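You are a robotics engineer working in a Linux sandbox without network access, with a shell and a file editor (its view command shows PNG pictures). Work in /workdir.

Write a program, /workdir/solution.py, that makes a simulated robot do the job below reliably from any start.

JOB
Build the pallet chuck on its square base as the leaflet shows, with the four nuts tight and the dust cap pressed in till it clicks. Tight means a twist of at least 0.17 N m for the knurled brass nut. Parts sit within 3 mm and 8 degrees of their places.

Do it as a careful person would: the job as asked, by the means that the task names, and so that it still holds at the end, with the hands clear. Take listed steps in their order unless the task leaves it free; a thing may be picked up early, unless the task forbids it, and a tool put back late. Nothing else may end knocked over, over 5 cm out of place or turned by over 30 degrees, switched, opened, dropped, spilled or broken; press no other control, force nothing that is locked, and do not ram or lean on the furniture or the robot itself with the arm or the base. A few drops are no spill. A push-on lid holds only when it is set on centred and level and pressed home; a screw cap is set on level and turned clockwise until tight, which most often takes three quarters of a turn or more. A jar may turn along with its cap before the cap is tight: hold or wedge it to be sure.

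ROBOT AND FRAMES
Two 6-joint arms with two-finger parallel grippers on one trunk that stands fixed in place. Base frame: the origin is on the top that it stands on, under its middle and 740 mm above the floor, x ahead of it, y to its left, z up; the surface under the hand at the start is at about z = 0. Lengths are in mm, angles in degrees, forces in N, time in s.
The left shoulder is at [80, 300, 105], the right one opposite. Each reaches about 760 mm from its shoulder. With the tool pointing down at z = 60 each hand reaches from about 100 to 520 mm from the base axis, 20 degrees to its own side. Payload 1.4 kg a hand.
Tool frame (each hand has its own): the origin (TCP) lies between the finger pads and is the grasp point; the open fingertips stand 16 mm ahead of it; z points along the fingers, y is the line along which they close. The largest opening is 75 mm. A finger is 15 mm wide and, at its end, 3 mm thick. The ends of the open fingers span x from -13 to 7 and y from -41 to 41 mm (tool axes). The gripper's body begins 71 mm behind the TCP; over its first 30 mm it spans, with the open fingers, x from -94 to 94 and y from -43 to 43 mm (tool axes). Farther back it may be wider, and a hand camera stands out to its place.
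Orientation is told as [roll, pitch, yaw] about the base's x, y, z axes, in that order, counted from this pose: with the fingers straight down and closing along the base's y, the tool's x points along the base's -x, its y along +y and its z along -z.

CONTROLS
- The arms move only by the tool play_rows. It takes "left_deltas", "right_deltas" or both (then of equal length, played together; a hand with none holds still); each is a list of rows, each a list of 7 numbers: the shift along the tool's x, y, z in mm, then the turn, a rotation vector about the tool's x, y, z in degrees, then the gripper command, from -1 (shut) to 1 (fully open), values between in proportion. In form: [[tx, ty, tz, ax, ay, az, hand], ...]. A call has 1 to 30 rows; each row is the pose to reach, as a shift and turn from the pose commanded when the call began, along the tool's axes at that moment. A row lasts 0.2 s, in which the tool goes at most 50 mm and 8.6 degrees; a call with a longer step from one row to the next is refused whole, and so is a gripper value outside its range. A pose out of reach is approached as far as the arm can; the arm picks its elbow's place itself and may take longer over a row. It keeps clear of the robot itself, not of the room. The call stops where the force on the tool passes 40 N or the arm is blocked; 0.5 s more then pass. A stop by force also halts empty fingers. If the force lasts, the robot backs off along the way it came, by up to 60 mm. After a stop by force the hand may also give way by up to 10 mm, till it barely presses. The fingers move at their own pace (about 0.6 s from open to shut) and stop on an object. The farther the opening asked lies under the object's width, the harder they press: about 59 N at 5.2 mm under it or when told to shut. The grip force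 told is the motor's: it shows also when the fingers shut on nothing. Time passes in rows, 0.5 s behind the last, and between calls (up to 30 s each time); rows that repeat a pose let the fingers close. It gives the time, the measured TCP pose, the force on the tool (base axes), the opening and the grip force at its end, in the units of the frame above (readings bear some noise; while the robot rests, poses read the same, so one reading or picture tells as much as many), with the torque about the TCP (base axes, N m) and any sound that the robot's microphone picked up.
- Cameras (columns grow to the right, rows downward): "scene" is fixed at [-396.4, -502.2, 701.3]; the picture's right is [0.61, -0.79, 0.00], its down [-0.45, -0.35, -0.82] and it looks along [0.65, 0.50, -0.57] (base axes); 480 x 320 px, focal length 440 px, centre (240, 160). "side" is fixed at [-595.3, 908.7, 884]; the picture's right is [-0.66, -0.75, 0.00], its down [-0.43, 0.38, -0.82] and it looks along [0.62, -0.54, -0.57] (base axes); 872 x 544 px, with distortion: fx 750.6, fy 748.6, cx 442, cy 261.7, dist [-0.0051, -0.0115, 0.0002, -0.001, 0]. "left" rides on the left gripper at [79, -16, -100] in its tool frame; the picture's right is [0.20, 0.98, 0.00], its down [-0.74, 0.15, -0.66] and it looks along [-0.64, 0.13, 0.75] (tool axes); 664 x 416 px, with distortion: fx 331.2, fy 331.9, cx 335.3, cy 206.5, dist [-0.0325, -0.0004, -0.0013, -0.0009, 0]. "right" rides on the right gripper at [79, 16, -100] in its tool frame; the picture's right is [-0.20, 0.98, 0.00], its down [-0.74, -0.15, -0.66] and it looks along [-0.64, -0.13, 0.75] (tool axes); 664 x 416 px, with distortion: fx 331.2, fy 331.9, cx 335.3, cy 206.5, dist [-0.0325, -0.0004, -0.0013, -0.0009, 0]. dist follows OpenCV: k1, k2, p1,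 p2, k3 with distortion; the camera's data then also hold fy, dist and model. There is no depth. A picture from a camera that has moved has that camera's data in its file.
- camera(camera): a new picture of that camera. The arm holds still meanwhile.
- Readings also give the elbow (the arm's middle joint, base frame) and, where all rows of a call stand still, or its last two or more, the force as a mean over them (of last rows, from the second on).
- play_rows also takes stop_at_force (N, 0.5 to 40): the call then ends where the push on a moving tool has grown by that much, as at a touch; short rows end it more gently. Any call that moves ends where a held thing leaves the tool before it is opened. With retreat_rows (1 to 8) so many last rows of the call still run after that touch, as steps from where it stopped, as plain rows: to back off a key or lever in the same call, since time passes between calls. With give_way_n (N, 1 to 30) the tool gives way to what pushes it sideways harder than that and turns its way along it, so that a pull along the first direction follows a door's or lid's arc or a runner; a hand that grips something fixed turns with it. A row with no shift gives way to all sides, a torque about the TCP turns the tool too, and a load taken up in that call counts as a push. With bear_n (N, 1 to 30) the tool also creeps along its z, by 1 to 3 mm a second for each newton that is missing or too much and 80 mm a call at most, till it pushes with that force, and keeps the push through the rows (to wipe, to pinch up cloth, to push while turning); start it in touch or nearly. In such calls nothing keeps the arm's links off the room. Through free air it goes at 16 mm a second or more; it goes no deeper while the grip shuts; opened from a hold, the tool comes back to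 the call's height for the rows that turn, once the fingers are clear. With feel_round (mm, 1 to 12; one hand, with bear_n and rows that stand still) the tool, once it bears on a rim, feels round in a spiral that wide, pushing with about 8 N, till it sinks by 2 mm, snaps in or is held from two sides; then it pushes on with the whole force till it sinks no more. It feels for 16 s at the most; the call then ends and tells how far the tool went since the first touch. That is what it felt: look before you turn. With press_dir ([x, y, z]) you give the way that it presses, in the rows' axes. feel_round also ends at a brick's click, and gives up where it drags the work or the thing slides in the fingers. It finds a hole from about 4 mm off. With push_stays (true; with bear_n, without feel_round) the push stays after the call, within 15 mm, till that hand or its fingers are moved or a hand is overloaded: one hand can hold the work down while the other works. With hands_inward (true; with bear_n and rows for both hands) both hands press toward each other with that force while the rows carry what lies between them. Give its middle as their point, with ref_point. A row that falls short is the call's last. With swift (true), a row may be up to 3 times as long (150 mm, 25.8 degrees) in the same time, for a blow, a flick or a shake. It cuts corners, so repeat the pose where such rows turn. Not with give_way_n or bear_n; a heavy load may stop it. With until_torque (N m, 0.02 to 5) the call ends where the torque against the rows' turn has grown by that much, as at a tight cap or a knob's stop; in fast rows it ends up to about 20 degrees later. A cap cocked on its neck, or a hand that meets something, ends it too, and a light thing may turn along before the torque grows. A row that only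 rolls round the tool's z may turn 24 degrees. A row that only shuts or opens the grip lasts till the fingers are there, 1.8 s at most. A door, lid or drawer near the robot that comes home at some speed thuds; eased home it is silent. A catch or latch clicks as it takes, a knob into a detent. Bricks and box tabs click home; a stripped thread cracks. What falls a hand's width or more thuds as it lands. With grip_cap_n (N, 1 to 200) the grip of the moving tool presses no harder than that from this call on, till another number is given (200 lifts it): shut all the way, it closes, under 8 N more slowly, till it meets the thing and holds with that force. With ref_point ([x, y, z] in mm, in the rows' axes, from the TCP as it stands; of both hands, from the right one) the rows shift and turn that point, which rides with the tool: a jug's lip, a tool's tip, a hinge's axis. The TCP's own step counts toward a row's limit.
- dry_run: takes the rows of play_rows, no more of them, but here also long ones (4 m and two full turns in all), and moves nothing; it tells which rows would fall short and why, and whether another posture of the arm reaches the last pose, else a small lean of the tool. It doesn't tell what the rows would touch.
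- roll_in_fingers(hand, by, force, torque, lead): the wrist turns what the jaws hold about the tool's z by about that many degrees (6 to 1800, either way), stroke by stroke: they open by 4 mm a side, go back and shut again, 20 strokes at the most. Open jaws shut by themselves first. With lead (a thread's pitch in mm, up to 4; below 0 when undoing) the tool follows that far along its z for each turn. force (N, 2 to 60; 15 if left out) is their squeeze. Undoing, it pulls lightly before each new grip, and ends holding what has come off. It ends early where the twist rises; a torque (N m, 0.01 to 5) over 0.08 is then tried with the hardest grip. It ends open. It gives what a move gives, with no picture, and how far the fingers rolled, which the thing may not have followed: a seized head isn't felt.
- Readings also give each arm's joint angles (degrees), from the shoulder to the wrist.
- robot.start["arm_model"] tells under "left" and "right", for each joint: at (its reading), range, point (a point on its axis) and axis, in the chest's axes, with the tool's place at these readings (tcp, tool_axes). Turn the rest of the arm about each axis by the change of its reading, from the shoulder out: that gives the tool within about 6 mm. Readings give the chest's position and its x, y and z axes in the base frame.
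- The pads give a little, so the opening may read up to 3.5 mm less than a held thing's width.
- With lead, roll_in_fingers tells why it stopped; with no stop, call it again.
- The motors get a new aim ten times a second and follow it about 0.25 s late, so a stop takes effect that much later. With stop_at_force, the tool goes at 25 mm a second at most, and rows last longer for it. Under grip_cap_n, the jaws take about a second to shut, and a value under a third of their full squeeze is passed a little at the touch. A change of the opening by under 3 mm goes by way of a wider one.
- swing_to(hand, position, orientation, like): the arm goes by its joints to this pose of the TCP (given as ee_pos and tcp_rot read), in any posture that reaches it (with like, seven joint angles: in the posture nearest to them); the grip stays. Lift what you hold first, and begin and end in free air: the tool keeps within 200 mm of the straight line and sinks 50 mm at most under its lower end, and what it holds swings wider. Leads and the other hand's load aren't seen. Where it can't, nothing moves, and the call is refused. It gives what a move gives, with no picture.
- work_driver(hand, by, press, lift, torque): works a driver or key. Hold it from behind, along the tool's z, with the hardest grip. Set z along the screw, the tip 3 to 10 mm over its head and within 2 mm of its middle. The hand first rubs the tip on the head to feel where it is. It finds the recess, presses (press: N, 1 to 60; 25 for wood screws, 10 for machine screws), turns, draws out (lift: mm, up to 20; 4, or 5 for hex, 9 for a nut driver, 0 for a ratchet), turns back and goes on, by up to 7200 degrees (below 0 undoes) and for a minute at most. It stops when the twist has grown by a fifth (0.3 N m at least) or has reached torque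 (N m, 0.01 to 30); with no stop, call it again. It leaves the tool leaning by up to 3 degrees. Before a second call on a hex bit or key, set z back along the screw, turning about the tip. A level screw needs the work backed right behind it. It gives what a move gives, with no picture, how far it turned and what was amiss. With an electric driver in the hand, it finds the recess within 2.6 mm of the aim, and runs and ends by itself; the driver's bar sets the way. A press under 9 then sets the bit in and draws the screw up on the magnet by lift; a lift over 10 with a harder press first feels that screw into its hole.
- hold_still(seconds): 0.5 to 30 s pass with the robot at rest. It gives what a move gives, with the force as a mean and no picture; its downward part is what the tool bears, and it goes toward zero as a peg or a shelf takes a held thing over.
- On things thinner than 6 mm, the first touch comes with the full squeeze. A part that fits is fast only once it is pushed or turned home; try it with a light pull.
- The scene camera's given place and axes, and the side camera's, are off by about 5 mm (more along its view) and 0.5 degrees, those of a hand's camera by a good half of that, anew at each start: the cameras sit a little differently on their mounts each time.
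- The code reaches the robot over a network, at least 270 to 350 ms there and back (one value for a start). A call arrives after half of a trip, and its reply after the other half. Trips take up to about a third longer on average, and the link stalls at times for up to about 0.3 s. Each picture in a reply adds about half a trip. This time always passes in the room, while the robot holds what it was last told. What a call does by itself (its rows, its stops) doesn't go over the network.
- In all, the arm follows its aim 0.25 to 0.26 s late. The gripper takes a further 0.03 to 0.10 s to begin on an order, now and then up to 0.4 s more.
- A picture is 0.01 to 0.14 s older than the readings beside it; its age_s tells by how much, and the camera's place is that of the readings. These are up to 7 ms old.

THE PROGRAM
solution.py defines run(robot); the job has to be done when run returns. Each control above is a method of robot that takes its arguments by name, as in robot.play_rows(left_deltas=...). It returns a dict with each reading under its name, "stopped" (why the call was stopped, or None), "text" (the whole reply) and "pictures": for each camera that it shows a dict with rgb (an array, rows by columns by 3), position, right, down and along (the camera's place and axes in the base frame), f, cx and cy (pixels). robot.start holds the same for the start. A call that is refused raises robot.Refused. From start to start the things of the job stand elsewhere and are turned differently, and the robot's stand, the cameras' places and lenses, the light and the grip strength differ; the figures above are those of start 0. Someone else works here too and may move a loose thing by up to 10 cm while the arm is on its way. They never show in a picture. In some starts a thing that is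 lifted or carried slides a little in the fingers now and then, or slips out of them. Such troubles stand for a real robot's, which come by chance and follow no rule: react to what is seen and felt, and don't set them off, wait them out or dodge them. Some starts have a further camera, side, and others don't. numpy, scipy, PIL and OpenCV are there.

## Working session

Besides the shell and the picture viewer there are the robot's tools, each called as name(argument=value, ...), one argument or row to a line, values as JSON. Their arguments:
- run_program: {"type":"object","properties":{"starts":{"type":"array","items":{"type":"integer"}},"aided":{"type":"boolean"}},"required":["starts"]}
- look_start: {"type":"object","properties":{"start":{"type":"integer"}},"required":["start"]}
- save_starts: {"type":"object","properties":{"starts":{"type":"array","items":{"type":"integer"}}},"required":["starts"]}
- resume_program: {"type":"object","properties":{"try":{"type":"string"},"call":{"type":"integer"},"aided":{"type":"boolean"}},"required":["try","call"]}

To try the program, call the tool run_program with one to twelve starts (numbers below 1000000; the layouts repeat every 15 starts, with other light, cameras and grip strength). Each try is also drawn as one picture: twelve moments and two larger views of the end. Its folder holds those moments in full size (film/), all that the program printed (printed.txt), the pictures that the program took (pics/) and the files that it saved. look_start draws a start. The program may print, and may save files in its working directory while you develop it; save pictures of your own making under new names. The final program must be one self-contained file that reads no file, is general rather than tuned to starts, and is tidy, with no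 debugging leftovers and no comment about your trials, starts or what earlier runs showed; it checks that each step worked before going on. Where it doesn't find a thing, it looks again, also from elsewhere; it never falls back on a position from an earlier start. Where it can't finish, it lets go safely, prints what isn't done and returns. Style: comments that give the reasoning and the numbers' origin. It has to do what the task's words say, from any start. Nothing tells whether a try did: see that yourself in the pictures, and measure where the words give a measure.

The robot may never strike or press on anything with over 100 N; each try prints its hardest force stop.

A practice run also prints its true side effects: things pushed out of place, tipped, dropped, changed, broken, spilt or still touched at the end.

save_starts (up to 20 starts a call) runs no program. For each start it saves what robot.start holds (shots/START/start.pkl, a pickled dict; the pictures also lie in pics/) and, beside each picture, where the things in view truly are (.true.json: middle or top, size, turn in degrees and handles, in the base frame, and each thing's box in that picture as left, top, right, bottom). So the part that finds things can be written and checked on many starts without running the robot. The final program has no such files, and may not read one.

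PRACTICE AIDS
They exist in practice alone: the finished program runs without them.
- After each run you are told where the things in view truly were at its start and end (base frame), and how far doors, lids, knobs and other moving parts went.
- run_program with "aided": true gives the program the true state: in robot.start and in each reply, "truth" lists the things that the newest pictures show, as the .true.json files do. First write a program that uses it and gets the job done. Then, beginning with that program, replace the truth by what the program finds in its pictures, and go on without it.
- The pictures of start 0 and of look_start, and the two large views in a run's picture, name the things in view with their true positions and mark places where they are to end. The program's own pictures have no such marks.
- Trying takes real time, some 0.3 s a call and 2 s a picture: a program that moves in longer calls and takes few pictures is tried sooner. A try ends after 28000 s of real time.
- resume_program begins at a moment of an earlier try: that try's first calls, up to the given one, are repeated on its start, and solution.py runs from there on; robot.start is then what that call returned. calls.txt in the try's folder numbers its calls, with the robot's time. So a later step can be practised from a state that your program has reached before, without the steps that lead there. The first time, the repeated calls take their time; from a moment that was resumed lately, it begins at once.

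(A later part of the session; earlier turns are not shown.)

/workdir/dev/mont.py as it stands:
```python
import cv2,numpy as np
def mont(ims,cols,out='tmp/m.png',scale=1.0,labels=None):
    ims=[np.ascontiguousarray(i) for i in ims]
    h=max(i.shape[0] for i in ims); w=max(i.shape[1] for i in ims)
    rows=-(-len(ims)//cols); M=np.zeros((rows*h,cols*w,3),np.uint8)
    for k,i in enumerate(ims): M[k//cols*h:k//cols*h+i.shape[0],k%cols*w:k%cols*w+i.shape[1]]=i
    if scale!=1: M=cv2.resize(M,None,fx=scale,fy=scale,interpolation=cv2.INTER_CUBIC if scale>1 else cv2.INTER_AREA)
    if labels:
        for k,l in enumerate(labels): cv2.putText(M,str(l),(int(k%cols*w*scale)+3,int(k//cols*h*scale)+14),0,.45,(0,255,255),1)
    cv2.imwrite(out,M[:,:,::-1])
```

```bash
cd /workdir && cat src/g_job.py
```

```text
# -------------------------------------------------------------------------------- handling

class Handler(Planner):
    """Picks parts and puts them down, watching them and the base all the while."""

    def __init__(self, robot):
        super().__init__(robot)
        self.stance = np.eye(4)  # how the held part can be put on the top

    def pick(self, step, plan):
        arm, thing, kind = plan.arm, plan.thing, step.kind
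        others = self.solids(thing)
        tips = apply(thing.pose @ plan.take, FINGER[1:3] + [0, 0, 3.5])
        above = apply(thing.pose, kind.shape.rims[:, :3])[:, 2].max() - tips[:, 2].min() + 4
        arm.asked, arm.force = min(75, plan.width + 14), 200
        self.travel(arm, arm.eased(shift(z=above + 12) @ thing.pose @ plan.take))
        for rise, shifts, least, tolerance in ((above, square(13, .6), .3, 2),
                                               (0, square(2, .5), .25, .7)):
            view, level = arm.look(), shift(*thing.pose[:2, 3], thing.rests)
            lie = shift(*-thing.pose[:3, 3]) @ thing.pose
            spin, yaws = (5, (0, -14, 14)) if kind.period or thing.fallen else (.01, [0])
            fit = view.tinted(kind).search(
                Stack([(kind.shape, lie)]), [level @ turn(z=yaw) for yaw in yaws], shifts,
                (3, 3, .7, .3, .3, spin), others, tries=3)
            trace('pick', view, [(kind.shape, fit.pose @ lie)], fit, between(thing.pose, fit.pose @ lie))  # dev
            if fit.score < least:
                self.forget(thing)
                raise Trouble(f'the {kind.name} is not where it was')
            thing.pose = upright(fit.pose, fit.pose[2, 3]) @ lie
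            arm.settle(shift(z=rise) @ thing.pose @ plan.take, tolerance)
        arm.grip(0, step.force)
        say('grip', between(thing.pose @ plan.take, arm.tool), state(arm))  # dev
        self.forget(thing)
        # The pads give by up to 3.5 mm, and a key block held askew is up to 7 mm wider.
        if not -4 < arm.opening - plan.width < (9 if kind is KEY else 3):
            raise Trouble(f'the fingers missed the {kind.name}')
        arm.held = Thing(kind, inv(plan.take))
        arm.held.pose[::2, 3] = (inv(arm.tool) @ thing.pose)[::2, 3]  # the pads centre it in y
        self.stance = shift(*-plan.seat[:2, 3]) @ plan.seat if thing.fallen else np.eye(4)
        arm.lift(30)
        arm.hang_free()
        self.see_held(arm, arm.look(), fresh=True)

    def see_held(self, arm, view, fresh=False):
        """Finds how the part lies in the fingers. As they shut it may roll along the pads;
        later it may slide down between them, and turn about their line."""
        kind, part = arm.held.kind, arm.tool @ arm.held.pose
        if arm.opening < 5:
            raise Trouble(f'the {kind.name} has slipped out of the fingers')
        if tilt_of(self.stance) > 1:
            return  # a fallen part is only put down again, by feel
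        pivot = arm.tool @ shift(z=10)
        pivot = pivot @ turn(y=bearing((part[:3, 2] @ pivot[:3, :3])[[2, 0]])) @ DOWN
        shape = Stack([(kind.shape, inv(pivot) @ part)])
        others = [(Hull(finger), arm.tool) for finger in
                  fingers(np.vstack([FINGER, FINGER_ROOT]), arm.opening + 2.5 * (kind is SPRING))]
        others.append((self.built(), self.base.pose))
        seen = view.unblocked().tinted(kind)
        lean = .3 if kind.shape.radius < 15 else 1.5
        # Too little shows of a spring to move it far on.
        roll, angles = (1.2, [0]) if kind is SPRING else (5, [0, -4, 4, -8, 8])
        xs, zs = (np.arange(-roll, roll + .1, .4), [0]) if fresh else (
            [-1, 0, 1], np.arange(-12, 6, .5))
        still = seen.fit(shape, pivot, (.5, .15, .2, lean, 1, lean), others)
        moved = seen.search(shape, [pivot @ turn(y=angle) for angle in angles],
                            np.array([x * pivot[:3, 0] + z * UP for x in xs for z in zs]),
                            (1, .15, .3 if fresh else 2, lean, 2, lean), others, tries=3)
        fit = moved if moved.score > still.score + (0 if fresh else .07) else still
        trace('held', view, [(shape, fit.pose)], fit, still.score, between(pivot, fit.pose))  # dev
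        arm.held.pose = inv(arm.tool) @ fit.pose @ shape[0][1]

    def see_base(self, arm, view):
        """Measures the base anew, as this camera sees it; tells if it is still about there."""
        others = [(arm.held.kind.shape, arm.tool @ arm.held.pose)] if arm.held else []
        built = self.built()
        for shifts, yaws in ((square(4, .5), [0]), (square(16, 1), range(-12, 13, 4))):
            fit = view.search(built, [upright(self.base.pose, 0) @ turn(z=yaw) for yaw in yaws],
                              shifts, (3, 3, 2, .3, .3, 2), others)
            trace('base', view, [(built, fit.pose)] + others, fit, between(self.base.pose, fit.pose))  # dev
            if fit.shown < .15:
                return True  # the held part hides it, so there is nothing to learn
            if fit.score > .42:
                self.base.pose = fit.pose
                return True
        return False

    def find_base(self, arm):
        """Looks for the base, with all that is on it, as far as it may have been moved."""
        built, old = self.built(), upright(self.base.pose, 0)
        for view in self.circle(arm, old[:3, 3] + 40 * UP, (0, -70, 70)):
            fit = view.search(built, [old @ turn(z=yaw) for yaw in range(-48, 49, 8)],
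                              square(120, 2.5), (5, 5, 2, .3, .3, 5), tries=4, reaches=(6, 4, 3, 2))
            trace('refind', view, [(built, fit.pose)], fit, between(self.base.pose, fit.pose))  # dev
            if fit.score > .45 and fit.shown > .3:
                self.base.pose = fit.pose
                return

    def observe(self, arm):
        view = arm.look()
        if arm.held:
            self.see_held(arm, view)
        if not self.see_base(arm, view):
            self.find_base(arm)
            raise Trouble('the base is not where it was')
        return view

    def over(self, arm, seat, z):
        """The tool's pose that has the held part over its seat, at a height on the base."""
        return self.base.pose @ shift(z=z - seat[2, 3]) @ seat @ inv(arm.held.pose)

    def height(self, arm):
        return (inv(self.base.pose) @ arm.tool @ arm.held.pose)[2, 3]

    def approach(self, step, arm, seat):
        if step.kind is COVER:  # held over the base, the cover hides all of it
            self.travel(arm, arm.eased(self.over(arm, seat, 105) @ shift(0, 110 * arm.side, 0)))
            self.observe(arm)
        self.travel(arm, arm.reach(self.over(arm, seat, self.passing(step))) + arm.hang)
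        self.observe(arm)
        if step.rim:
            arm.settle(self.over(arm, seat, self.passing(step) - 3), 2)
            arm.settle(self.over(arm, seat, 52), 1)
        arm.settle(self.over(arm, seat, step.entry + 6), 1)

    def sink(self, arm, seat, bottom):
        """Lowers the held part, rubbing where it stops too high; tells if it got down."""
        rubs = [4, 7]
        for _ in range(25):
            before = self.height(arm)
            if before < bottom + .5:
                break
            arm.line(self.over(arm, seat, max(before - 4, bottom - 1.5)), 3)
            say('down', self.height(arm), offset(self, arm, seat), state(arm))  # dev
            if before - self.height(arm) < .5:
                if before < bottom + 2 or not rubs:
                    break
                arm.rub(self.over(arm, seat, before - 2.5), rubs.pop(0))
                say('rub', self.height(arm), offset(self, arm, seat), state(arm))  # dev
        return self.height(arm) < bottom + 2.5

    def insert(self, step, arm, seat):
        self.approach(step, arm, seat)
        # The cap's catch holds it up halfway, till it is pressed.
        bottom = step.entry - 4.5 if step.kind is CAP else seat[2, 3]
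        for aside in (0, 1.5, -1.5, 3):  # the camera is least sure along its line of sight
            self.observe(arm)
            sight = unit((inv(self.base.pose) @ arm.tool)[:2, 0])
            aim = shift(*aside * sight) @ seat
            arm.settle(self.over(arm, aim, step.entry + 2.5), .4)
            say('above', self.height(arm), offset(self, arm, seat), state(arm))  # dev
            if self.sink(arm, aim, bottom):
                return
            arm.line(self.over(arm, seat, step.entry + 6))
        raise Trouble(f'the {step.kind.name} does not go in')

    def set_down(self, arm, spot):
        """Puts the held part on the top, by feel: something may have been moved there."""
        kind, ground = arm.held.kind, spot[2, 3]
        self.travel(arm, arm.eased(self.over(arm, spot, ground + 36)))
        self.see_held(arm, arm.look())
        for _ in range(12):
            left = self.height(arm) - ground
            arm.line(self.over(arm, spot, ground + left - np.clip(left - 4, 3.5, 12)), 4)
            say('down', self.height(arm), state(arm))  # dev
            if self.height(arm) - ground > left - .7:
                break
        pose = arm.tool @ arm.held.pose
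        if self.height(arm) - ground > 12:
            row, column = ((pose[:2, 3] - self.CORNER[:2]) / self.CELL).astype(int)
            self.bare[row - 8:row + 9, column - 8:column + 9] = False
            raise Trouble(f'something stands where the {kind.name} was to go')
        arm.let_go()
        self.loose.append(Thing(kind, pose if tilt_of(pose) > 45 else upright(pose, 0)))
        self.last_seen = None

    def relay(self, step, plan):
        """Moves a part to another place on the top, and returns it as it is there."""
        self.pick(step, plan)
        self.set_down(plan.arm, plan.seat)
        return self.loose[-1]

    def set_aside(self, arm):
        """Puts a part that could not be fitted on a free place, for a new hold."""
        kind, hold = arm.held.kind, inv(arm.held.pose)
        spots = [spot @ self.stance for spot in self.handy_spots(arm, kind, arm.tool[:3, 3])]
        if not spots:
            raise Trouble(f'there is no room to put the {kind.name} down')
        self.set_down(arm, min(spots, key=lambda spot: self.strain(
            arm, self.base.pose @ spot @ hold, 30, arm.opening + 6, None)))


# ------------------------------------------------------------------------------------- job

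class Job(Handler):
    """Goes through the leaflet, checks each step, and starts it afresh after any trouble."""
    TRIES, TROUBLES = 9, 45  # for one action, and in all: past these it is a lost cause
    SEATED = 70.55  # a nut's height on the cover
    TIGHT = .28  # N m beyond the friction: the .17 asked for and the reading's scatter

    def __init__(self, robot):
        super().__init__(robot)
        self.troubles = 0
        self.friction = {arm: [] for arm in self.arms}  # twists read on nuts that turn freely

    def persist(self, action, *arguments):
        self.shunned = []
        for tries in range(self.TRIES):
            try:
                if tries:
                    self.recover()
                else: checkpoint(self)  # dev
                return action(*arguments)
            except Trouble as trouble:
                say('TROUBLE', trouble, self.active.q)  # dev
                self.troubles += 1
                if (tries + 1 == self.TRIES or self.troubles > self.TROUBLES
                        or isinstance(trouble, Hopeless)):
                    raise
                print(f'Trying again: {trouble}.')
                self.shunned.append((self.active, self.goal))

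    def recover(self):
        """Leaves the working hand empty and in free air."""
        arm = self.active
        if arm.held:
            self.last_seen = arm.tool[:3, 3] * [1, 1, 0]
            arm.grip(0, arm.force)  # empty fingers now shut all the way
        if arm.held and arm.opening > 5:
            arm.lift(25)
            self.set_aside(arm)
        else:
            arm.let_go()

    def free_seats(self, step):
        return [seat for seat in step.seats if not any(
            thing.kind is step.kind and thing.gap(seat) < 5 for thing in self.fitted)]

    @staticmethod
    def proud(kind):
        """How far a part may stand above its seat; the cap is yet to be pressed home."""
        return 7 if kind is CAP else 3

    def confirm(self, kind, seat, view):
        """Counts a part as fitted if the view shows it in its seat."""
        thing = Thing(kind, seat)
        self.fitted.append(thing)
        if self.see_base(view.shot.arm, view):
            pose, proud = self.base.pose @ seat, self.proud(kind)
            fit = view.tinted(kind).search(kind.shape, [pose], np.outer(range(-1, proud), UP),
                                           (.4, .4, 1.5, 2, 2, 2), self.solids(thing))
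            off = between(pose, fit.pose)
            trace('done', view, [(kind.shape, fit.pose)], fit, off)  # dev
            if fit.score > .35 and fit.shown > .25 and all(abs(off[:5]) < [3, 3, proud, 8, 8]):
                self.last_seen = None
                return True
        self.fitted.remove(thing)
        return False

    def look_round(self, step, near):
        """Looks for a lost part round a point, and notes it as loose or fitted."""
        kind, seats = step.kind, self.free_seats(step)
        pose = self.hunt(kind, near, seats)
        if pose is None:
            return False
        say('FOUND', kind.name, pose[:3, 3], tilt_of(pose))  # dev
        for seat in seats:
            off = inv(self.base.pose @ seat) @ pose
            if (norm(off[:2, 3]) < 2 and abs(off[2, 3]) < self.proud(kind) and tilt_of(off) < 8
                    and abs(wrap(yaw_of(off), kind.period or 1)) < 8):
                self.fitted.append(Thing(kind, seat))
                return True
        self.loose.append(Thing(kind, pose))
        return True

    def seek(self, step):
        """Looks all over for a lost part, each time from elsewhere."""
        for aside in (8, -8, 20):
            middle = self.base.pose[:3, 3]
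            spots = self.suspects(step.kind, self.sweep(aside), middle, self.SPAN, [10])
            if any(self.look_round(step, spot) for spot in (*islice(spots, 3), middle)):
                return
        raise Hopeless(f'a {step.kind.name} is nowhere to be seen')

    def fit_part(self, step):
        """Brings one part of a step to its seat."""
        seats = self.free_seats(step)
        if self.last_seen is not None and self.missing(step.kind):
            self.look_round(step, self.last_seen)
        self.last_seen = None
        if self.missing(step.kind) == len(seats):
            self.seek(step)
        if len(self.free_seats(step)) < len(seats):
            return
        things = [thing for thing in self.loose if thing.kind is step.kind]
        for _ in range(3):
            if all(thing.fallen for thing in things):
                things = [self.relay(step, self.righting(things[0]))]
        things = [thing for thing in things if not thing.fallen]
        if not things:
            raise Trouble(f'there is no room to stand the {step.kind.name} up')
        plan, final = self.route(step, things, seats, detour=True)
        if not final:
            plan, _ = self.route(step, [self.relay(step, plan)], seats, detour=False)
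        self.pick(step, plan)
        self.insert(step, plan.arm, plan.seat)
        self.last_seen = self.base.pose[:3, 3]
        plan.arm.let_go()
        if not self.confirm(step.kind, upright(plan.seat, seats[0][2, 3]), plan.arm.look()):
            raise Trouble(f'the {step.kind.name} does not show in its place')

    def see_nut(self, arm, nut):
        """Measures how high a nut is on its stud."""
        view = self.observe(arm)
        fit = view.search(NUT.shape, [self.base.pose @ upright(nut.pose, self.SEATED)],
                          np.outer(np.arange(-1.6, 8, .4), UP), (.1, .1, 3, .3, .3, .01),
                          self.solids(nut))
        trace('nut', view, [(NUT.shape, fit.pose)], fit, (inv(self.base.pose) @ fit.pose)[2, 3], arm.robot.time)  # dev
        if fit.score < .35:
            raise Trouble('the nut does not show on its stud')
        nut.pose = upright(nut.pose, (inv(self.base.pose) @ fit.pose)[2, 3])

    def twist(self, arm, nut, take, limit):
        """Twists a nut with the hardest grip; tells if the torque passed a limit. The wrist
        gives way by a degree for each .18 N m, so such small steps cannot overdo it."""
        arm.grip(0)
        torques = [0.]
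        for angle in range(2, 13, 2):
            arm.play([arm.reach(self.base.pose @ nut.pose @ turn(z=-angle) @ take)])
            say('twist', angle, np.array(arm.reply[arm.name + '_moment']) * 100, (arm.q - arm.aim)[5], state(arm))  # dev
            torques.append(arm.twist)
            if np.average(torques[-2:], weights=(1, 2)) > limit:  # one reading may be a stray
                return True
        if nut.pose[2, 3] > self.SEATED + 2:
            self.friction[arm] += torques[1:]
        return False

    def screw(self, nut, tight):
        """Turns a nut down stroke by stroke, till it is tight or else just off the cover.
        Returns the number of strokes."""
        arm, takes = self.stroke(nut)
        say('STROKE', arm.name, len(takes), 180 - tilt_of(takes[0]))  # dev
        arm.asked, arm.force = 36, 200
        self.travel(arm, arm.reach(shift(z=20) @ self.base.pose @ nut.pose @ takes[0]))
        self.see_nut(arm, nut)
        arm.settle(self.base.pose @ nut.pose @ takes[0], 1.2)
        lead = (len(takes) - 1) * 12 / 360  # of a stroke; the thread's pitch is 1 mm
        stuck = False
        for count in range(int(10 / lead)):
            left = nut.pose[2, 3] - self.SEATED
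            if not tight and left < (2 if stuck else lead + .1):
                break
            # A twist high on the stud tells what the joints' own friction reads.
            if left > 2 and count == 1 or left < (2 if stuck or not count else .5):
                limit = self.TIGHT + max(0, np.median(self.friction[arm] or .2))
                if self.twist(arm, nut, takes[0], limit) and left < 2:
                    break
            # A light grip slips before the nut is tight, so these strokes can be swift.
            there, back = ([arm.reach(shift(z=-press) @ self.base.pose @ nut.pose @ take)
                            for take in takes[:-1:2] + takes[-1:]] for press in (2, 0))
            arm.asked, arm.force = 0, 20
            arm.play([arm.aim] + there[1:], swift=True)
            say('stroke', np.array(arm.reply[arm.name + '_moment']) * 100, state(arm), arm.robot.time)  # dev
            arm.asked, arm.force = 36, 200
            arm.play([arm.aim] + back[-2::-1], swift=True)
            nut.pose = shift(z=-lead) @ nut.pose
            if count % 3 == 2 or left < 2:
                self.see_nut(arm, nut)
                stuck = nut.pose[2, 3] - self.SEATED > left - lead / 3
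        else:
            raise Trouble('the nut does not get tight')
        arm.let_go()
        return count

    def tighten_nuts(self):
        """Crosswise, and round again till none needs a stroke: each nut that squeezes the
        seal eases the others. The first is left loose at first, as alone it would lever the
        cover up over the barrel's rim."""
        nuts = [thing for xy in STUDS for thing in self.fitted
                if thing.kind is NUT and thing.gap(shift(*xy)) < 5]
        strokes = []
        for nut in nuts * 5:
            strokes.append(self.persist(self.screw, nut, bool(strokes)))
            if len(strokes) >= 8 and not any(strokes[-4:]):
                break

    def clicked(self):
        """Whether the cap's catch was heard to take, and not to let go again."""
        return self.sounds[-1:] in (['click'], ['snap'])

    def press_cap(self):
        """Presses the cap down by its knob, ever harder, till the catch is heard."""
        cap, options = self.fitted[-1], []
        for arm, (hold, width, cost), yaw in product(self.arms, self.holds(CAPPING),
                                                     range(0, 360, 15)):
            take = turn(z=yaw) @ shift(z=2) @ hold
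            options.append((cost + self.strain(arm, self.base.pose @ cap.pose @ take, 20,
                                               width + 14, cap), arm, take))
        _, arm, take = min(options, key=first)
        arm.asked, arm.force = CAPPING.width + 14, 200
        self.travel(arm, arm.reach(shift(z=20) @ self.base.pose @ cap.pose @ take))
        self.observe(arm)
        tool = self.base.pose @ cap.pose @ take
        arm.settle(tool, 1)
        arm.grip(0)
        # The arm presses with about 1 N for each mm; at 40 N it would stop by itself.
        for depth in range(6, 61, 3):
            if self.clicked() or arm.push > 35:
                break
            arm.play([arm.reach(shift(z=-depth) @ tool)], 3)
            say('press', depth, between(tool, arm.tool), state(arm))  # dev
        arm.let_go()
        if not self.clicked():
            raise Trouble('the dust cap does not click')

    def build(self):
        """Does the job, and returns what is left undone."""
        undone = [f'{step.kind.name} not fitted' for step in STEPS]
        try:
            self.persist(self.survey)
            for step in STEPS:
                self.sounds.clear()
                while self.free_seats(step):
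                    self.persist(self.fit_part, step)
                if step is NUTS:
                    undone[0] = 'nuts not tight'
                    self.tighten_nuts()
                if step is CAPPING and not self.clicked():
                    undone[0] = 'dust cap not pressed home'
                    self.persist(self.press_cap)
                undone.pop(0)
        except Trouble as trouble:
            print(f'Giving up: {trouble}.')
        return undone

    def stand_clear(self):
        """Puts down what a hand still holds, and takes both hands away from the work."""
        if self.active.held or self.active.asked == 0:
            self.recover()
        for arm in self.arms:
            self.park(arm)


def run(robot):
    job = Job(robot)
    undone = job.build()
    try:
        job.troubles = 0
        job.persist(job.stand_clear)
    except Trouble as trouble:
        undone.append(f'hands not clear ({trouble})')
    print('Not done: ' + ', '.join(undone) + '.' if undone else 'The chuck is built.')
```

```bash
cd /workdir; cat dev/hunt.py; cat dev/lib.py; cat dev/build.py
```

```text
"""python dev/hunt.py RUN:call ... : offline hunt on the three pictures after a trouble"""
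exec(open('dev/lib.py').read())
import json,re
cv2.setNumThreads(1)
def trace(*a): pass
def picview(job,run,f):
    p=json.load(open(f));p['rgb']=cv2.imread(f[:-4]+'png')[...,::-1].copy();h=f.split('_')[-1][:-5];arm=[a for a in job.arms if a.name==h][0]
    best=None
    if not hasattr(arm,'given'):
        st=pickle.load(open('shots/0/start.pkl','rb'));arm.given=inv(readpose(st,h))@campose(st['pictures'][h])
    q=arm.linkage.inverse(campose(p)@inv(arm.given))
    v=View(p,arm.mount,arm.window.wood);v.block_hand(2);v.shot=Shot(arm,q,0);v.pose=v.shot.pose();return v
def one(arg):
    global say
    out=[arg]
    def say(*a): out.append(' '.join(str(np.round(x,2)) if not isinstance(x,str) and np.asarray(x).dtype!=bool else str(x) for x in a))
    run,n=arg.split(':');n=int(n);num=lambda f:int(re.findall(r'(\d+)[_.]',os.path.basename(f))[0])
    job=loadjob(max([f for f in glob.glob(f'runs/{run}/state_*.pkl') if num(f)<n],key=num))
    l=[l for l in open(f'runs/{run}/log.txt') if ' PLAN ' in l and int(l.split()[0])<n][-1]
    kind=[k for k in KINDS if k.name in l][0];xy=np.array(re.findall(r'\[(.*)\]',l)[0].split(),float)
    t=min([t for t in job.loose if t.kind is kind],key=lambda t:t.gap(shift(*xy)));job.loose.remove(t)
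    near=job.base.pose[:3,3] if any(l.startswith(f'{n} TROUBLE') and 'not show' in l for l in open(f'runs/{run}/log.txt')) else np.r_[xy,0]
    fs=sorted([f for f in glob.glob(f'runs/{run}/pics/*.json') if num(f)>n and 'true' not in f],key=num)[:3]
    views=[picview(job,run,f) for f in fs];job.circle=lambda *a:views;t0=time.time()
    pose=job.hunt(kind,near,job.free_seats([s for s in STEPS if s.kind is kind][0]))
    say(kind.name,'near',near,'->',pose[:3,3] if pose is not None else 'None',time.time()-t0)
    print('\n'.join(out),flush=True)
    return [draw(v,[(kind.shape,pose if pose is not None else shift(*near))],2 if kind.shape.radius<40 else 1,300) for v in views]
if __name__=='__main__':
    from multiprocessing import Pool
    mont(sum(Pool(2).map(one,sys.argv[1:],1),[]),6)
import pickle,glob,sys,time,os
sys.path.insert(0,'/workdir/dev')
from mont import mont
for _f in sorted(glob.glob('/workdir/src/*.py')): exec(compile(open(_f).read(),_f,'exec'))
np.set_printoptions(suppress=True,precision=2,linewidth=200,legacy='1.25')
def readpose(r,h):
    T=shift(*r[h+'_ee_pos']);T[:3,:3]=Rotation.from_euler('xyz',r[h+'_tcp_rot'],degrees=True).as_matrix();return T@DOWN
def campose(p):
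    T=shift(*p['position']);T[:3,:3]=Rotation.from_matrix(np.array([p['right'],p['down'],p['along']]).T).as_matrix();return T
def draw(v,items,scale=2,crop=None,mask=False,flip=True):
    im=v.rgb.copy()
    if mask: im[v.open<.5]=im[v.open<.5]//2+np.uint8([0,0,90])
    im=cv2.resize(im,None,fx=scale,fy=scale,interpolation=cv2.INTER_CUBIC);U=[]
    for k,(sh,T) in enumerate(items):
        rows=v.edges(sh,T)[0];uv=(v.project(apply(T,rows[:,:3]))+.5)*scale-.5
        for u in uv: cv2.circle(im,(int(round(u[0])),int(round(u[1]))),1 if scale>2 else 0,[(0,255,0),(255,0,255),(0,255,255)][k%3],-1)
    if crop:
        sh,T=items[0];c=(v.project(apply(T,[0,0,sh.height/2]))*scale).astype(int)
        x=np.clip(c[0]-crop//2,0,im.shape[1]-crop);y=np.clip(c[1]-crop//2,0,im.shape[0]-crop);im=im[y:y+crop,x:x+crop]
    return im[::-1,::-1]
def truthposes(st,log=()):
    out=[]
    for t in st['truth']+[t for l in log for t in l['c'].get('truth',[])]:
        k=[k for k in KINDS if k.name in t['name']]
        if not k: continue
        k=k[0];T=shift(*t['centre'][:2],k.rests)@turn(z=t['yaw'])@shift(0,6.5*(k is BASE))
        if not any(k is k2 and norm(T[:2,3]-T2[:2,3])<5 for k2,T2 in out): out.append((k,T))
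    return out
class _U(pickle.Unpickler):
    def persistent_load(self, p):
        return None if p == 'robot' else globals()[p[1:]] if p[0] == 'c' else KINDS[int(p[1:])] if p[0] == 'k' else KINDS[int(p[1:])].shape
def load(f): return _U(open(f,'rb')).load()
def loadjob(f):
    job=load(f);job.clutter=np.float32(job.CELL*distance_transform_edt(np.arange(50)>=job.clutter[...,None]));return job
def loadtr(f):
    d,items,m=load(f);png=d['png']
    if isinstance(png,str): png=load(os.path.join(os.path.dirname(os.path.dirname(f)),png))[0]['png']
    v=View(dict(rgb=cv2.imdecode(png,1),f=d['focal'][0],fy=d['focal'][1],cx=d['centre'][0]+.5,cy=d['centre'][1]+.5,dist=d['distortion']),d['pose'],m['wood'])
    v.open=np.float32(np.unpackbits(d['open']).reshape(v.open.shape));return v,items,m
def say(*a): print(*a)
def trace(tag,v,items,fit=None,*more): print(tag,*(np.round([fit.score,fit.shown],2) if fit else ()),*more)
def state(a): return ''
def checkpoint(j): pass
"""python dev/build.py [final] limit=MINUTES [exp=FILE] [resume=runs/X/state_N.pkl]"""
import sys,glob,zlib,base64,re
a=dict((x.split('=')+[1])[:2] for x in sys.argv[1:])
s='\n\n\n'.join(open(f).read().strip('\n') for f in sorted(glob.glob('/workdir/src/*.py')))+'\n'
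if 'final' in a: s=''.join(l for l in s.splitlines(True) if not l.rstrip().endswith('# dev'))
else:
    s+=open('/workdir/dev/tail.py').read()
    s+='RESUME = '+(repr((int(re.findall(r'state_(\d+)',a['resume'])[0]),base64.b64encode(zlib.compress(open(a['resume'],'rb').read())))) if 'resume' in a else 'None')+'\n'
    s+=f'LIMIT = {int(a["limit"])*60}\n'
    if 'exp' in a: s+=open(a['exp']).read()
compile(s,'solution.py','exec');open('/workdir/solution.py','w').write(s);print(len(s.splitlines()),'lines',len(s),'bytes')
```

```bash
cd /workdir && cat dev/tail.py; cat dev/mock.py; python - <<'E'
import glob,os
fs=sorted(glob.glob('runs/017_start37/pics/*.json'))
print(len(fs),[os.path.basename(f) for f in fs[:12]],[os.path.basename(f) for f in fs[-5:]])
E
head -c 900 runs/017_start37/texts.txt; grep -c camera runs/017_start37/texts.txt; head -8 runs/017_start37/calls.txt; head -5 runs/017_start37/log.txt | cut -c1-200
```

```text
# ---- development hooks
cv2.setNumThreads(1)
import pickle, os, time, traceback, io, sys
np.set_printoptions(suppress=True, precision=1, linewidth=200, legacy='1.25')
_T0 = time.time(); _N = [0, 0]; _LOG = open('log.txt', 'w'); _R = []
def say(*a):
    print(f'{_N[0]}', *[f'{x:.2f}' if isinstance(x, (float, np.floating)) else ' '.join(str(x).split()) if isinstance(x, np.ndarray) else x for x in a], file=_LOG, flush=True)
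def state(arm):
    lag = (arm.linkage.forward(arm.q) - arm.linkage.forward(arm.aim))[:3, 3]
    return ' '.join(f'lag{lag} F{np.array(arm.reply[arm.name + "_wrist_force"]).round()} w{arm.opening}'.split())
def offset(job, arm, seat):
    return (DOWN[:3, :3] @ arm.tool[:3, :3].T @ ((arm.tool @ arm.held.pose - job.base.pose @ shift(z=job.height(arm) - seat[2, 3]) @ seat)[:3, 3]))[:2]
def trace(tag, v, items, fit=None, *more):
    say(tag, *((fit.score, fit.shown) if fit else ()), *more)
    _N[1] += 1
    os.makedirs('tr', exist_ok=True)
    v2 = dict(pose=v.pose, focal=v.focal, centre=v.centre, distortion=v.distortion, open=np.packbits(v.open > .5), png=cv2.imencode('.png', v.rgb)[1] if getattr(v, 'saved', None) is None else v.saved)
    name = f'tr/{_N[0]:04d}_{_N[1]:04d}_{tag}.pkl'
    if getattr(v, 'saved', None) is None: v.saved = name
    arm = v.shot.arm
    _dump((v2, items, dict(arm=arm.name, tool=arm.tool, opening=arm.opening, wood=arm.window.wood)), name)
class _P(pickle.Pickler):
    def persistent_id(self, o):
        if isinstance(o, _Proxy): return 'robot'
        if isinstance(o, type) and globals().get(o.__name__) is o and o.__module__ == __name__: return 'c' + o.__name__
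        for i, k in enumerate(KINDS):
            if o is k: return f'k{i}'
            if o is k.shape: return f's{i}'
class _U(pickle.Unpickler):
    def persistent_load(self, p):
        return _R[0] if p == 'robot' else globals()[p[1:]] if p[0] == 'c' else KINDS[int(p[1:])] if p[0] == 'k' else KINDS[int(p[1:])].shape
def _dump(o, name):
    with open(name, 'wb') as f: _P(f).dump(o)
def checkpoint(job):
    if job.clutter is None: return
    for a in job.arms:
        for k in ('rgb', 'light', 'grain', 'colours'): a.window.__dict__.pop(k, None)
    c = job.clutter; job.clutter = np.uint8((c == 0).sum(2))
    _dump(job, f'state_{_N[0]}.pkl'); job.clutter = c
    say('CHECKPOINT real', round(time.time() - _T0), 'sim', round(_R[0].time), 'cpu', round(time.process_time()), 'MB', __import__('resource').getrusage(0).ru_maxrss // 1024)
class _Abort(BaseException): pass
class _Proxy:
    def __init__(self, r): self.r = r; self.start = r.start; self.Refused = r.Refused; self.time = 0; self.txt = open('texts.txt', 'w')
    def __getattr__(self, k):
        def call(**kw):
            if time.time() - _T0 > LIMIT: raise _Abort('GUARD: real time is up')
            try: rep = getattr(self.r, k)(**kw)
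            except self.Refused as e:
                say('REFUSED', k, e); raise
            _N[0] += 1; self.time = rep.get('time', self.time)
            extra = [l for l in rep['text'].split('\n') if not l.startswith(('left_', 'right_', 'chest', 'time'))]
            print(_N[0], k, {a: b for a, b in kw.items() if 'deltas' not in a}, extra, file=self.txt, flush=True)
            if rep.get('stopped') or 'sound' in rep['text'] or (k != 'dry_run' and any('joints allow' not in l and l != 'taken' for l in extra)): say('  !!', k, extra)
            return rep
        return call
_run = run
def run(robot):
    say('ENV', {k: v for k, v in os.environ.items() if 'THREADS' in k}, cv2.getNumThreads())
    robot = _Proxy(robot); _R.append(robot)
    try:
        if RESUME:
            job = _U(io.BytesIO(__import__('zlib').decompress(__import__('base64').b64decode(RESUME[1])))).load(); _N[0] = RESUME[0]
            job.clutter = np.float32(job.CELL * distance_transform_edt(np.arange(50) >= job.clutter[..., None]))
            (globals().get('experiment') or Job.build)(job)
        elif 'experiment' in globals():
            experiment(Job(robot))
        else: _run(robot)
    except (Exception, _Abort):
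        say(traceback.format_exc()); print(traceback.format_exc()[-300:])
    say('END real', round(time.time() - _T0), 'sim', round(robot.time))
"""Offline run of the job's logic with perfect vision and following."""
exec(open('/workdir/dev/lib.py').read())
cv2.setNumThreads(1)
S=[int(x) for x in sys.argv[1:]] or [0,2,5,6,7,8,9,10,11,12,13,14]
def trace(*a): pass
def offset(*a): return ''
class V:
    def __init__(s,arm): s.shot=type('S',(),dict(arm=arm))
    def tinted(s,k): return s
    def unblocked(s): return s
    def fit(s,shape,p,*a,**k): return Fit(p,.8,.8,None)
    def search(s,shape,ps,*a,**k): return Fit(ps[len(ps)//2] if len(ps)>5 else ps[0],.8,.8,None)
def one(s):
    global say
    out=[]
    def say(*a):
        if a[0]=='PLAN': out.append(f'{a[1][-4:]}:{a[5][0]}{a[2]:.0f}'+('' if a[4] else f'(RELAY {a[3]:.0f})')+(f'/{a[7]:.0f}' if a[7]>1 else '')+(f'@{a[6].round()}' if a[2]>20 else ''))
        if a[0]=='STROKE': out.append(f'S{a[1][0]}{a[2]}')
        if a[0] in('TROUBLE','SKIP'): out.append(f'!!{a[1]}')
    b=pickle.load(open(f'/workdir/tmp/bench{s}.pkl','rb'));job=Job.__new__(Job);job.__dict__=b.__dict__
    job.__dict__.update(active=job.arms[0],last_seen=None,shunned=[],troubles=0,friction={a:[] for a in job.arms},survey=lambda:None,sounds=[],stance=np.eye(4),goal=None)
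    h=(job.clutter==0).sum(2);cells=job.CORNER+6*np.moveaxis(np.indices((170,280,1))[...,0],0,-1)
    for a in job.arms: h*=(abs(cells-a.linkage.foot)[...,:2]>[48,112]).any(2)
    job.clutter=np.float32(6*distance_transform_edt(np.arange(50)>=h[...,None]))
    for t in job.loose+[job.base]: t.kind=[k for k in KINDS if k.name==t.kind.name][0]
    class R:
        time=0;n=0;width=0
        class Refused(Exception): pass
        def play_rows(r,grip_cap_n,swift,**k):
            (h,rows),=k.items();h=h[:-7];r.n+=1;prev=np.eye(4)
            for row in rows:
                d=between(prev,step(row[:6]));prev=step(row[:6])
                assert norm(d[:3])<=(150 if swift else 50) and norm(d[3:])<=(25.8 if swift else 8.6) and -1<=row[6]<=1,d
            r.time+=.2*len(rows)+.85;T=cmd[h]=cmd[h]@prev;w=(rows[-1][6]+1)*37.5
            nut=getattr(r,'nut',None)
            return {h+'_ee_pos':T[:3,3],h+'_tcp_rot':Rotation.from_matrix((T@DOWN)[:3,:3]).as_euler('xyz',degrees=True),h+'_gripper_width':w or r.width,'stopped':None,
                'text':'heard: snap' if job.fitted and job.fitted[-1].kind is CAP and T[2,3]<95 else '',h+'_wrist_force':[0,0,0],h+'_moment':[0,0,.5 if nut and nut.pose[2,3]<70.6 else .03]}
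    r=R();cmd={}
    for a in job.arms:
        a.robot=r;a.sounds=job.sounds;a.caution=0;a.aim=a.q=a.perch(35*a.side,190,0);cmd[a.name]=a.linkage.forward(a.aim);a.look=lambda a=a:V(a)
    pick=job.pick
    def p(step,plan): r.width=plan.width-1;pick(step,plan)
    def see_nut(arm,nut): r.nut=nut;nut.pose=upright(nut.pose,max(70.55,nut.pose[2,3]))
    job.pick=p;job.see_nut=see_nut;job.sweep=lambda a:[];t0=time.time()
    u=job.build();job.stand_clear()
    print(s,job.base.pose[:2,3].round(),u,r.n,'calls',round(r.time),'s; cpu',round(time.time()-t0),' '.join(out),'\n',flush=True)
if __name__=='__main__':
    from multiprocessing import Pool
    Pool(2).map(one,S,1)
203 ['000_left.json', '000_right.json', '000_scene.json', '000_side.json', '002_left.json', '005_left.json', '007_left.json', '010_left.json', '012_left.json', '015_left.json', '018_left.json', '020_left.json'] ['943_right.json', '945_right.json', '959_right.json', '961_right.json', '989_right.json']
1 play_rows {'grip_cap_n': 200, 'swift': False} ["left joints allow a turn about the tool's z of: [70.0, -70.0]"]
2 camera {'camera': 'left'} ['taken']
3 play_rows {'grip_cap_n': 200, 'swift': False} ["left joints allow a turn about the tool's z of: [180.0, -60.0]"]
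4 camera {'camera': 'left'} ['taken']
5 play_rows {'grip_cap_n': 200, 'swift': False} ["left joints allow a turn about the tool's z of: [180.0, -60.0]"]
6 camera {'camera': 'left'} ['taken']
7 play_rows {'grip_cap_n': 200, 'swift': False} ["left joints allow a turn about the tool's z of: [120.0, -120.0]"]
8 camera {'camera': 'left'} ['taken']
9 play_rows {'grip_cap_n': 200, 'swift': False} ["left joints allow a turn about the tool's z of: [60.0, -20.0]"]
10 camera {'camera': 'left'} ['taken']
11 play_rows {'grip_cap_n': 200, 'swift': False} ["left joints allow a turn about the tool's z of: [70.0, -20.0]"]
12 camera {'camera':199
1 2.7 s play_rows
2 3.1 s camera
3 6.3 s play_rows
4 6.7 s camera
5 9.1 s play_rows
6 9.5 s camera
7 12.6 s play_rows
8 13.0 s camera
0 ENV {'OPENBLAS_NUM_THREADS': '1', 'OMP_NUM_THREADS': '1'} 1
54 SURVEY [3, 6] missing [] [('bas', 411, -238, 9), ('bar', 416, -40, 10), ('cov', 417, -421, 6), ('spr', 290, -264, 8), ('sea', 170, 78, 7), ('nut', 235, -248, 7), ('bal', 41, -106, 4), ('nut', 301, 
54 CHECKPOINT real 373 sim 117 cpu 68 MB 200
54 PLAN seal 7.46 7.46 True right [169.8 77.8] 0.00 14.30
57 pick 0.81 0.86 [ 1.1 0.1 -0.2 0.2 -0. 0. ]
```

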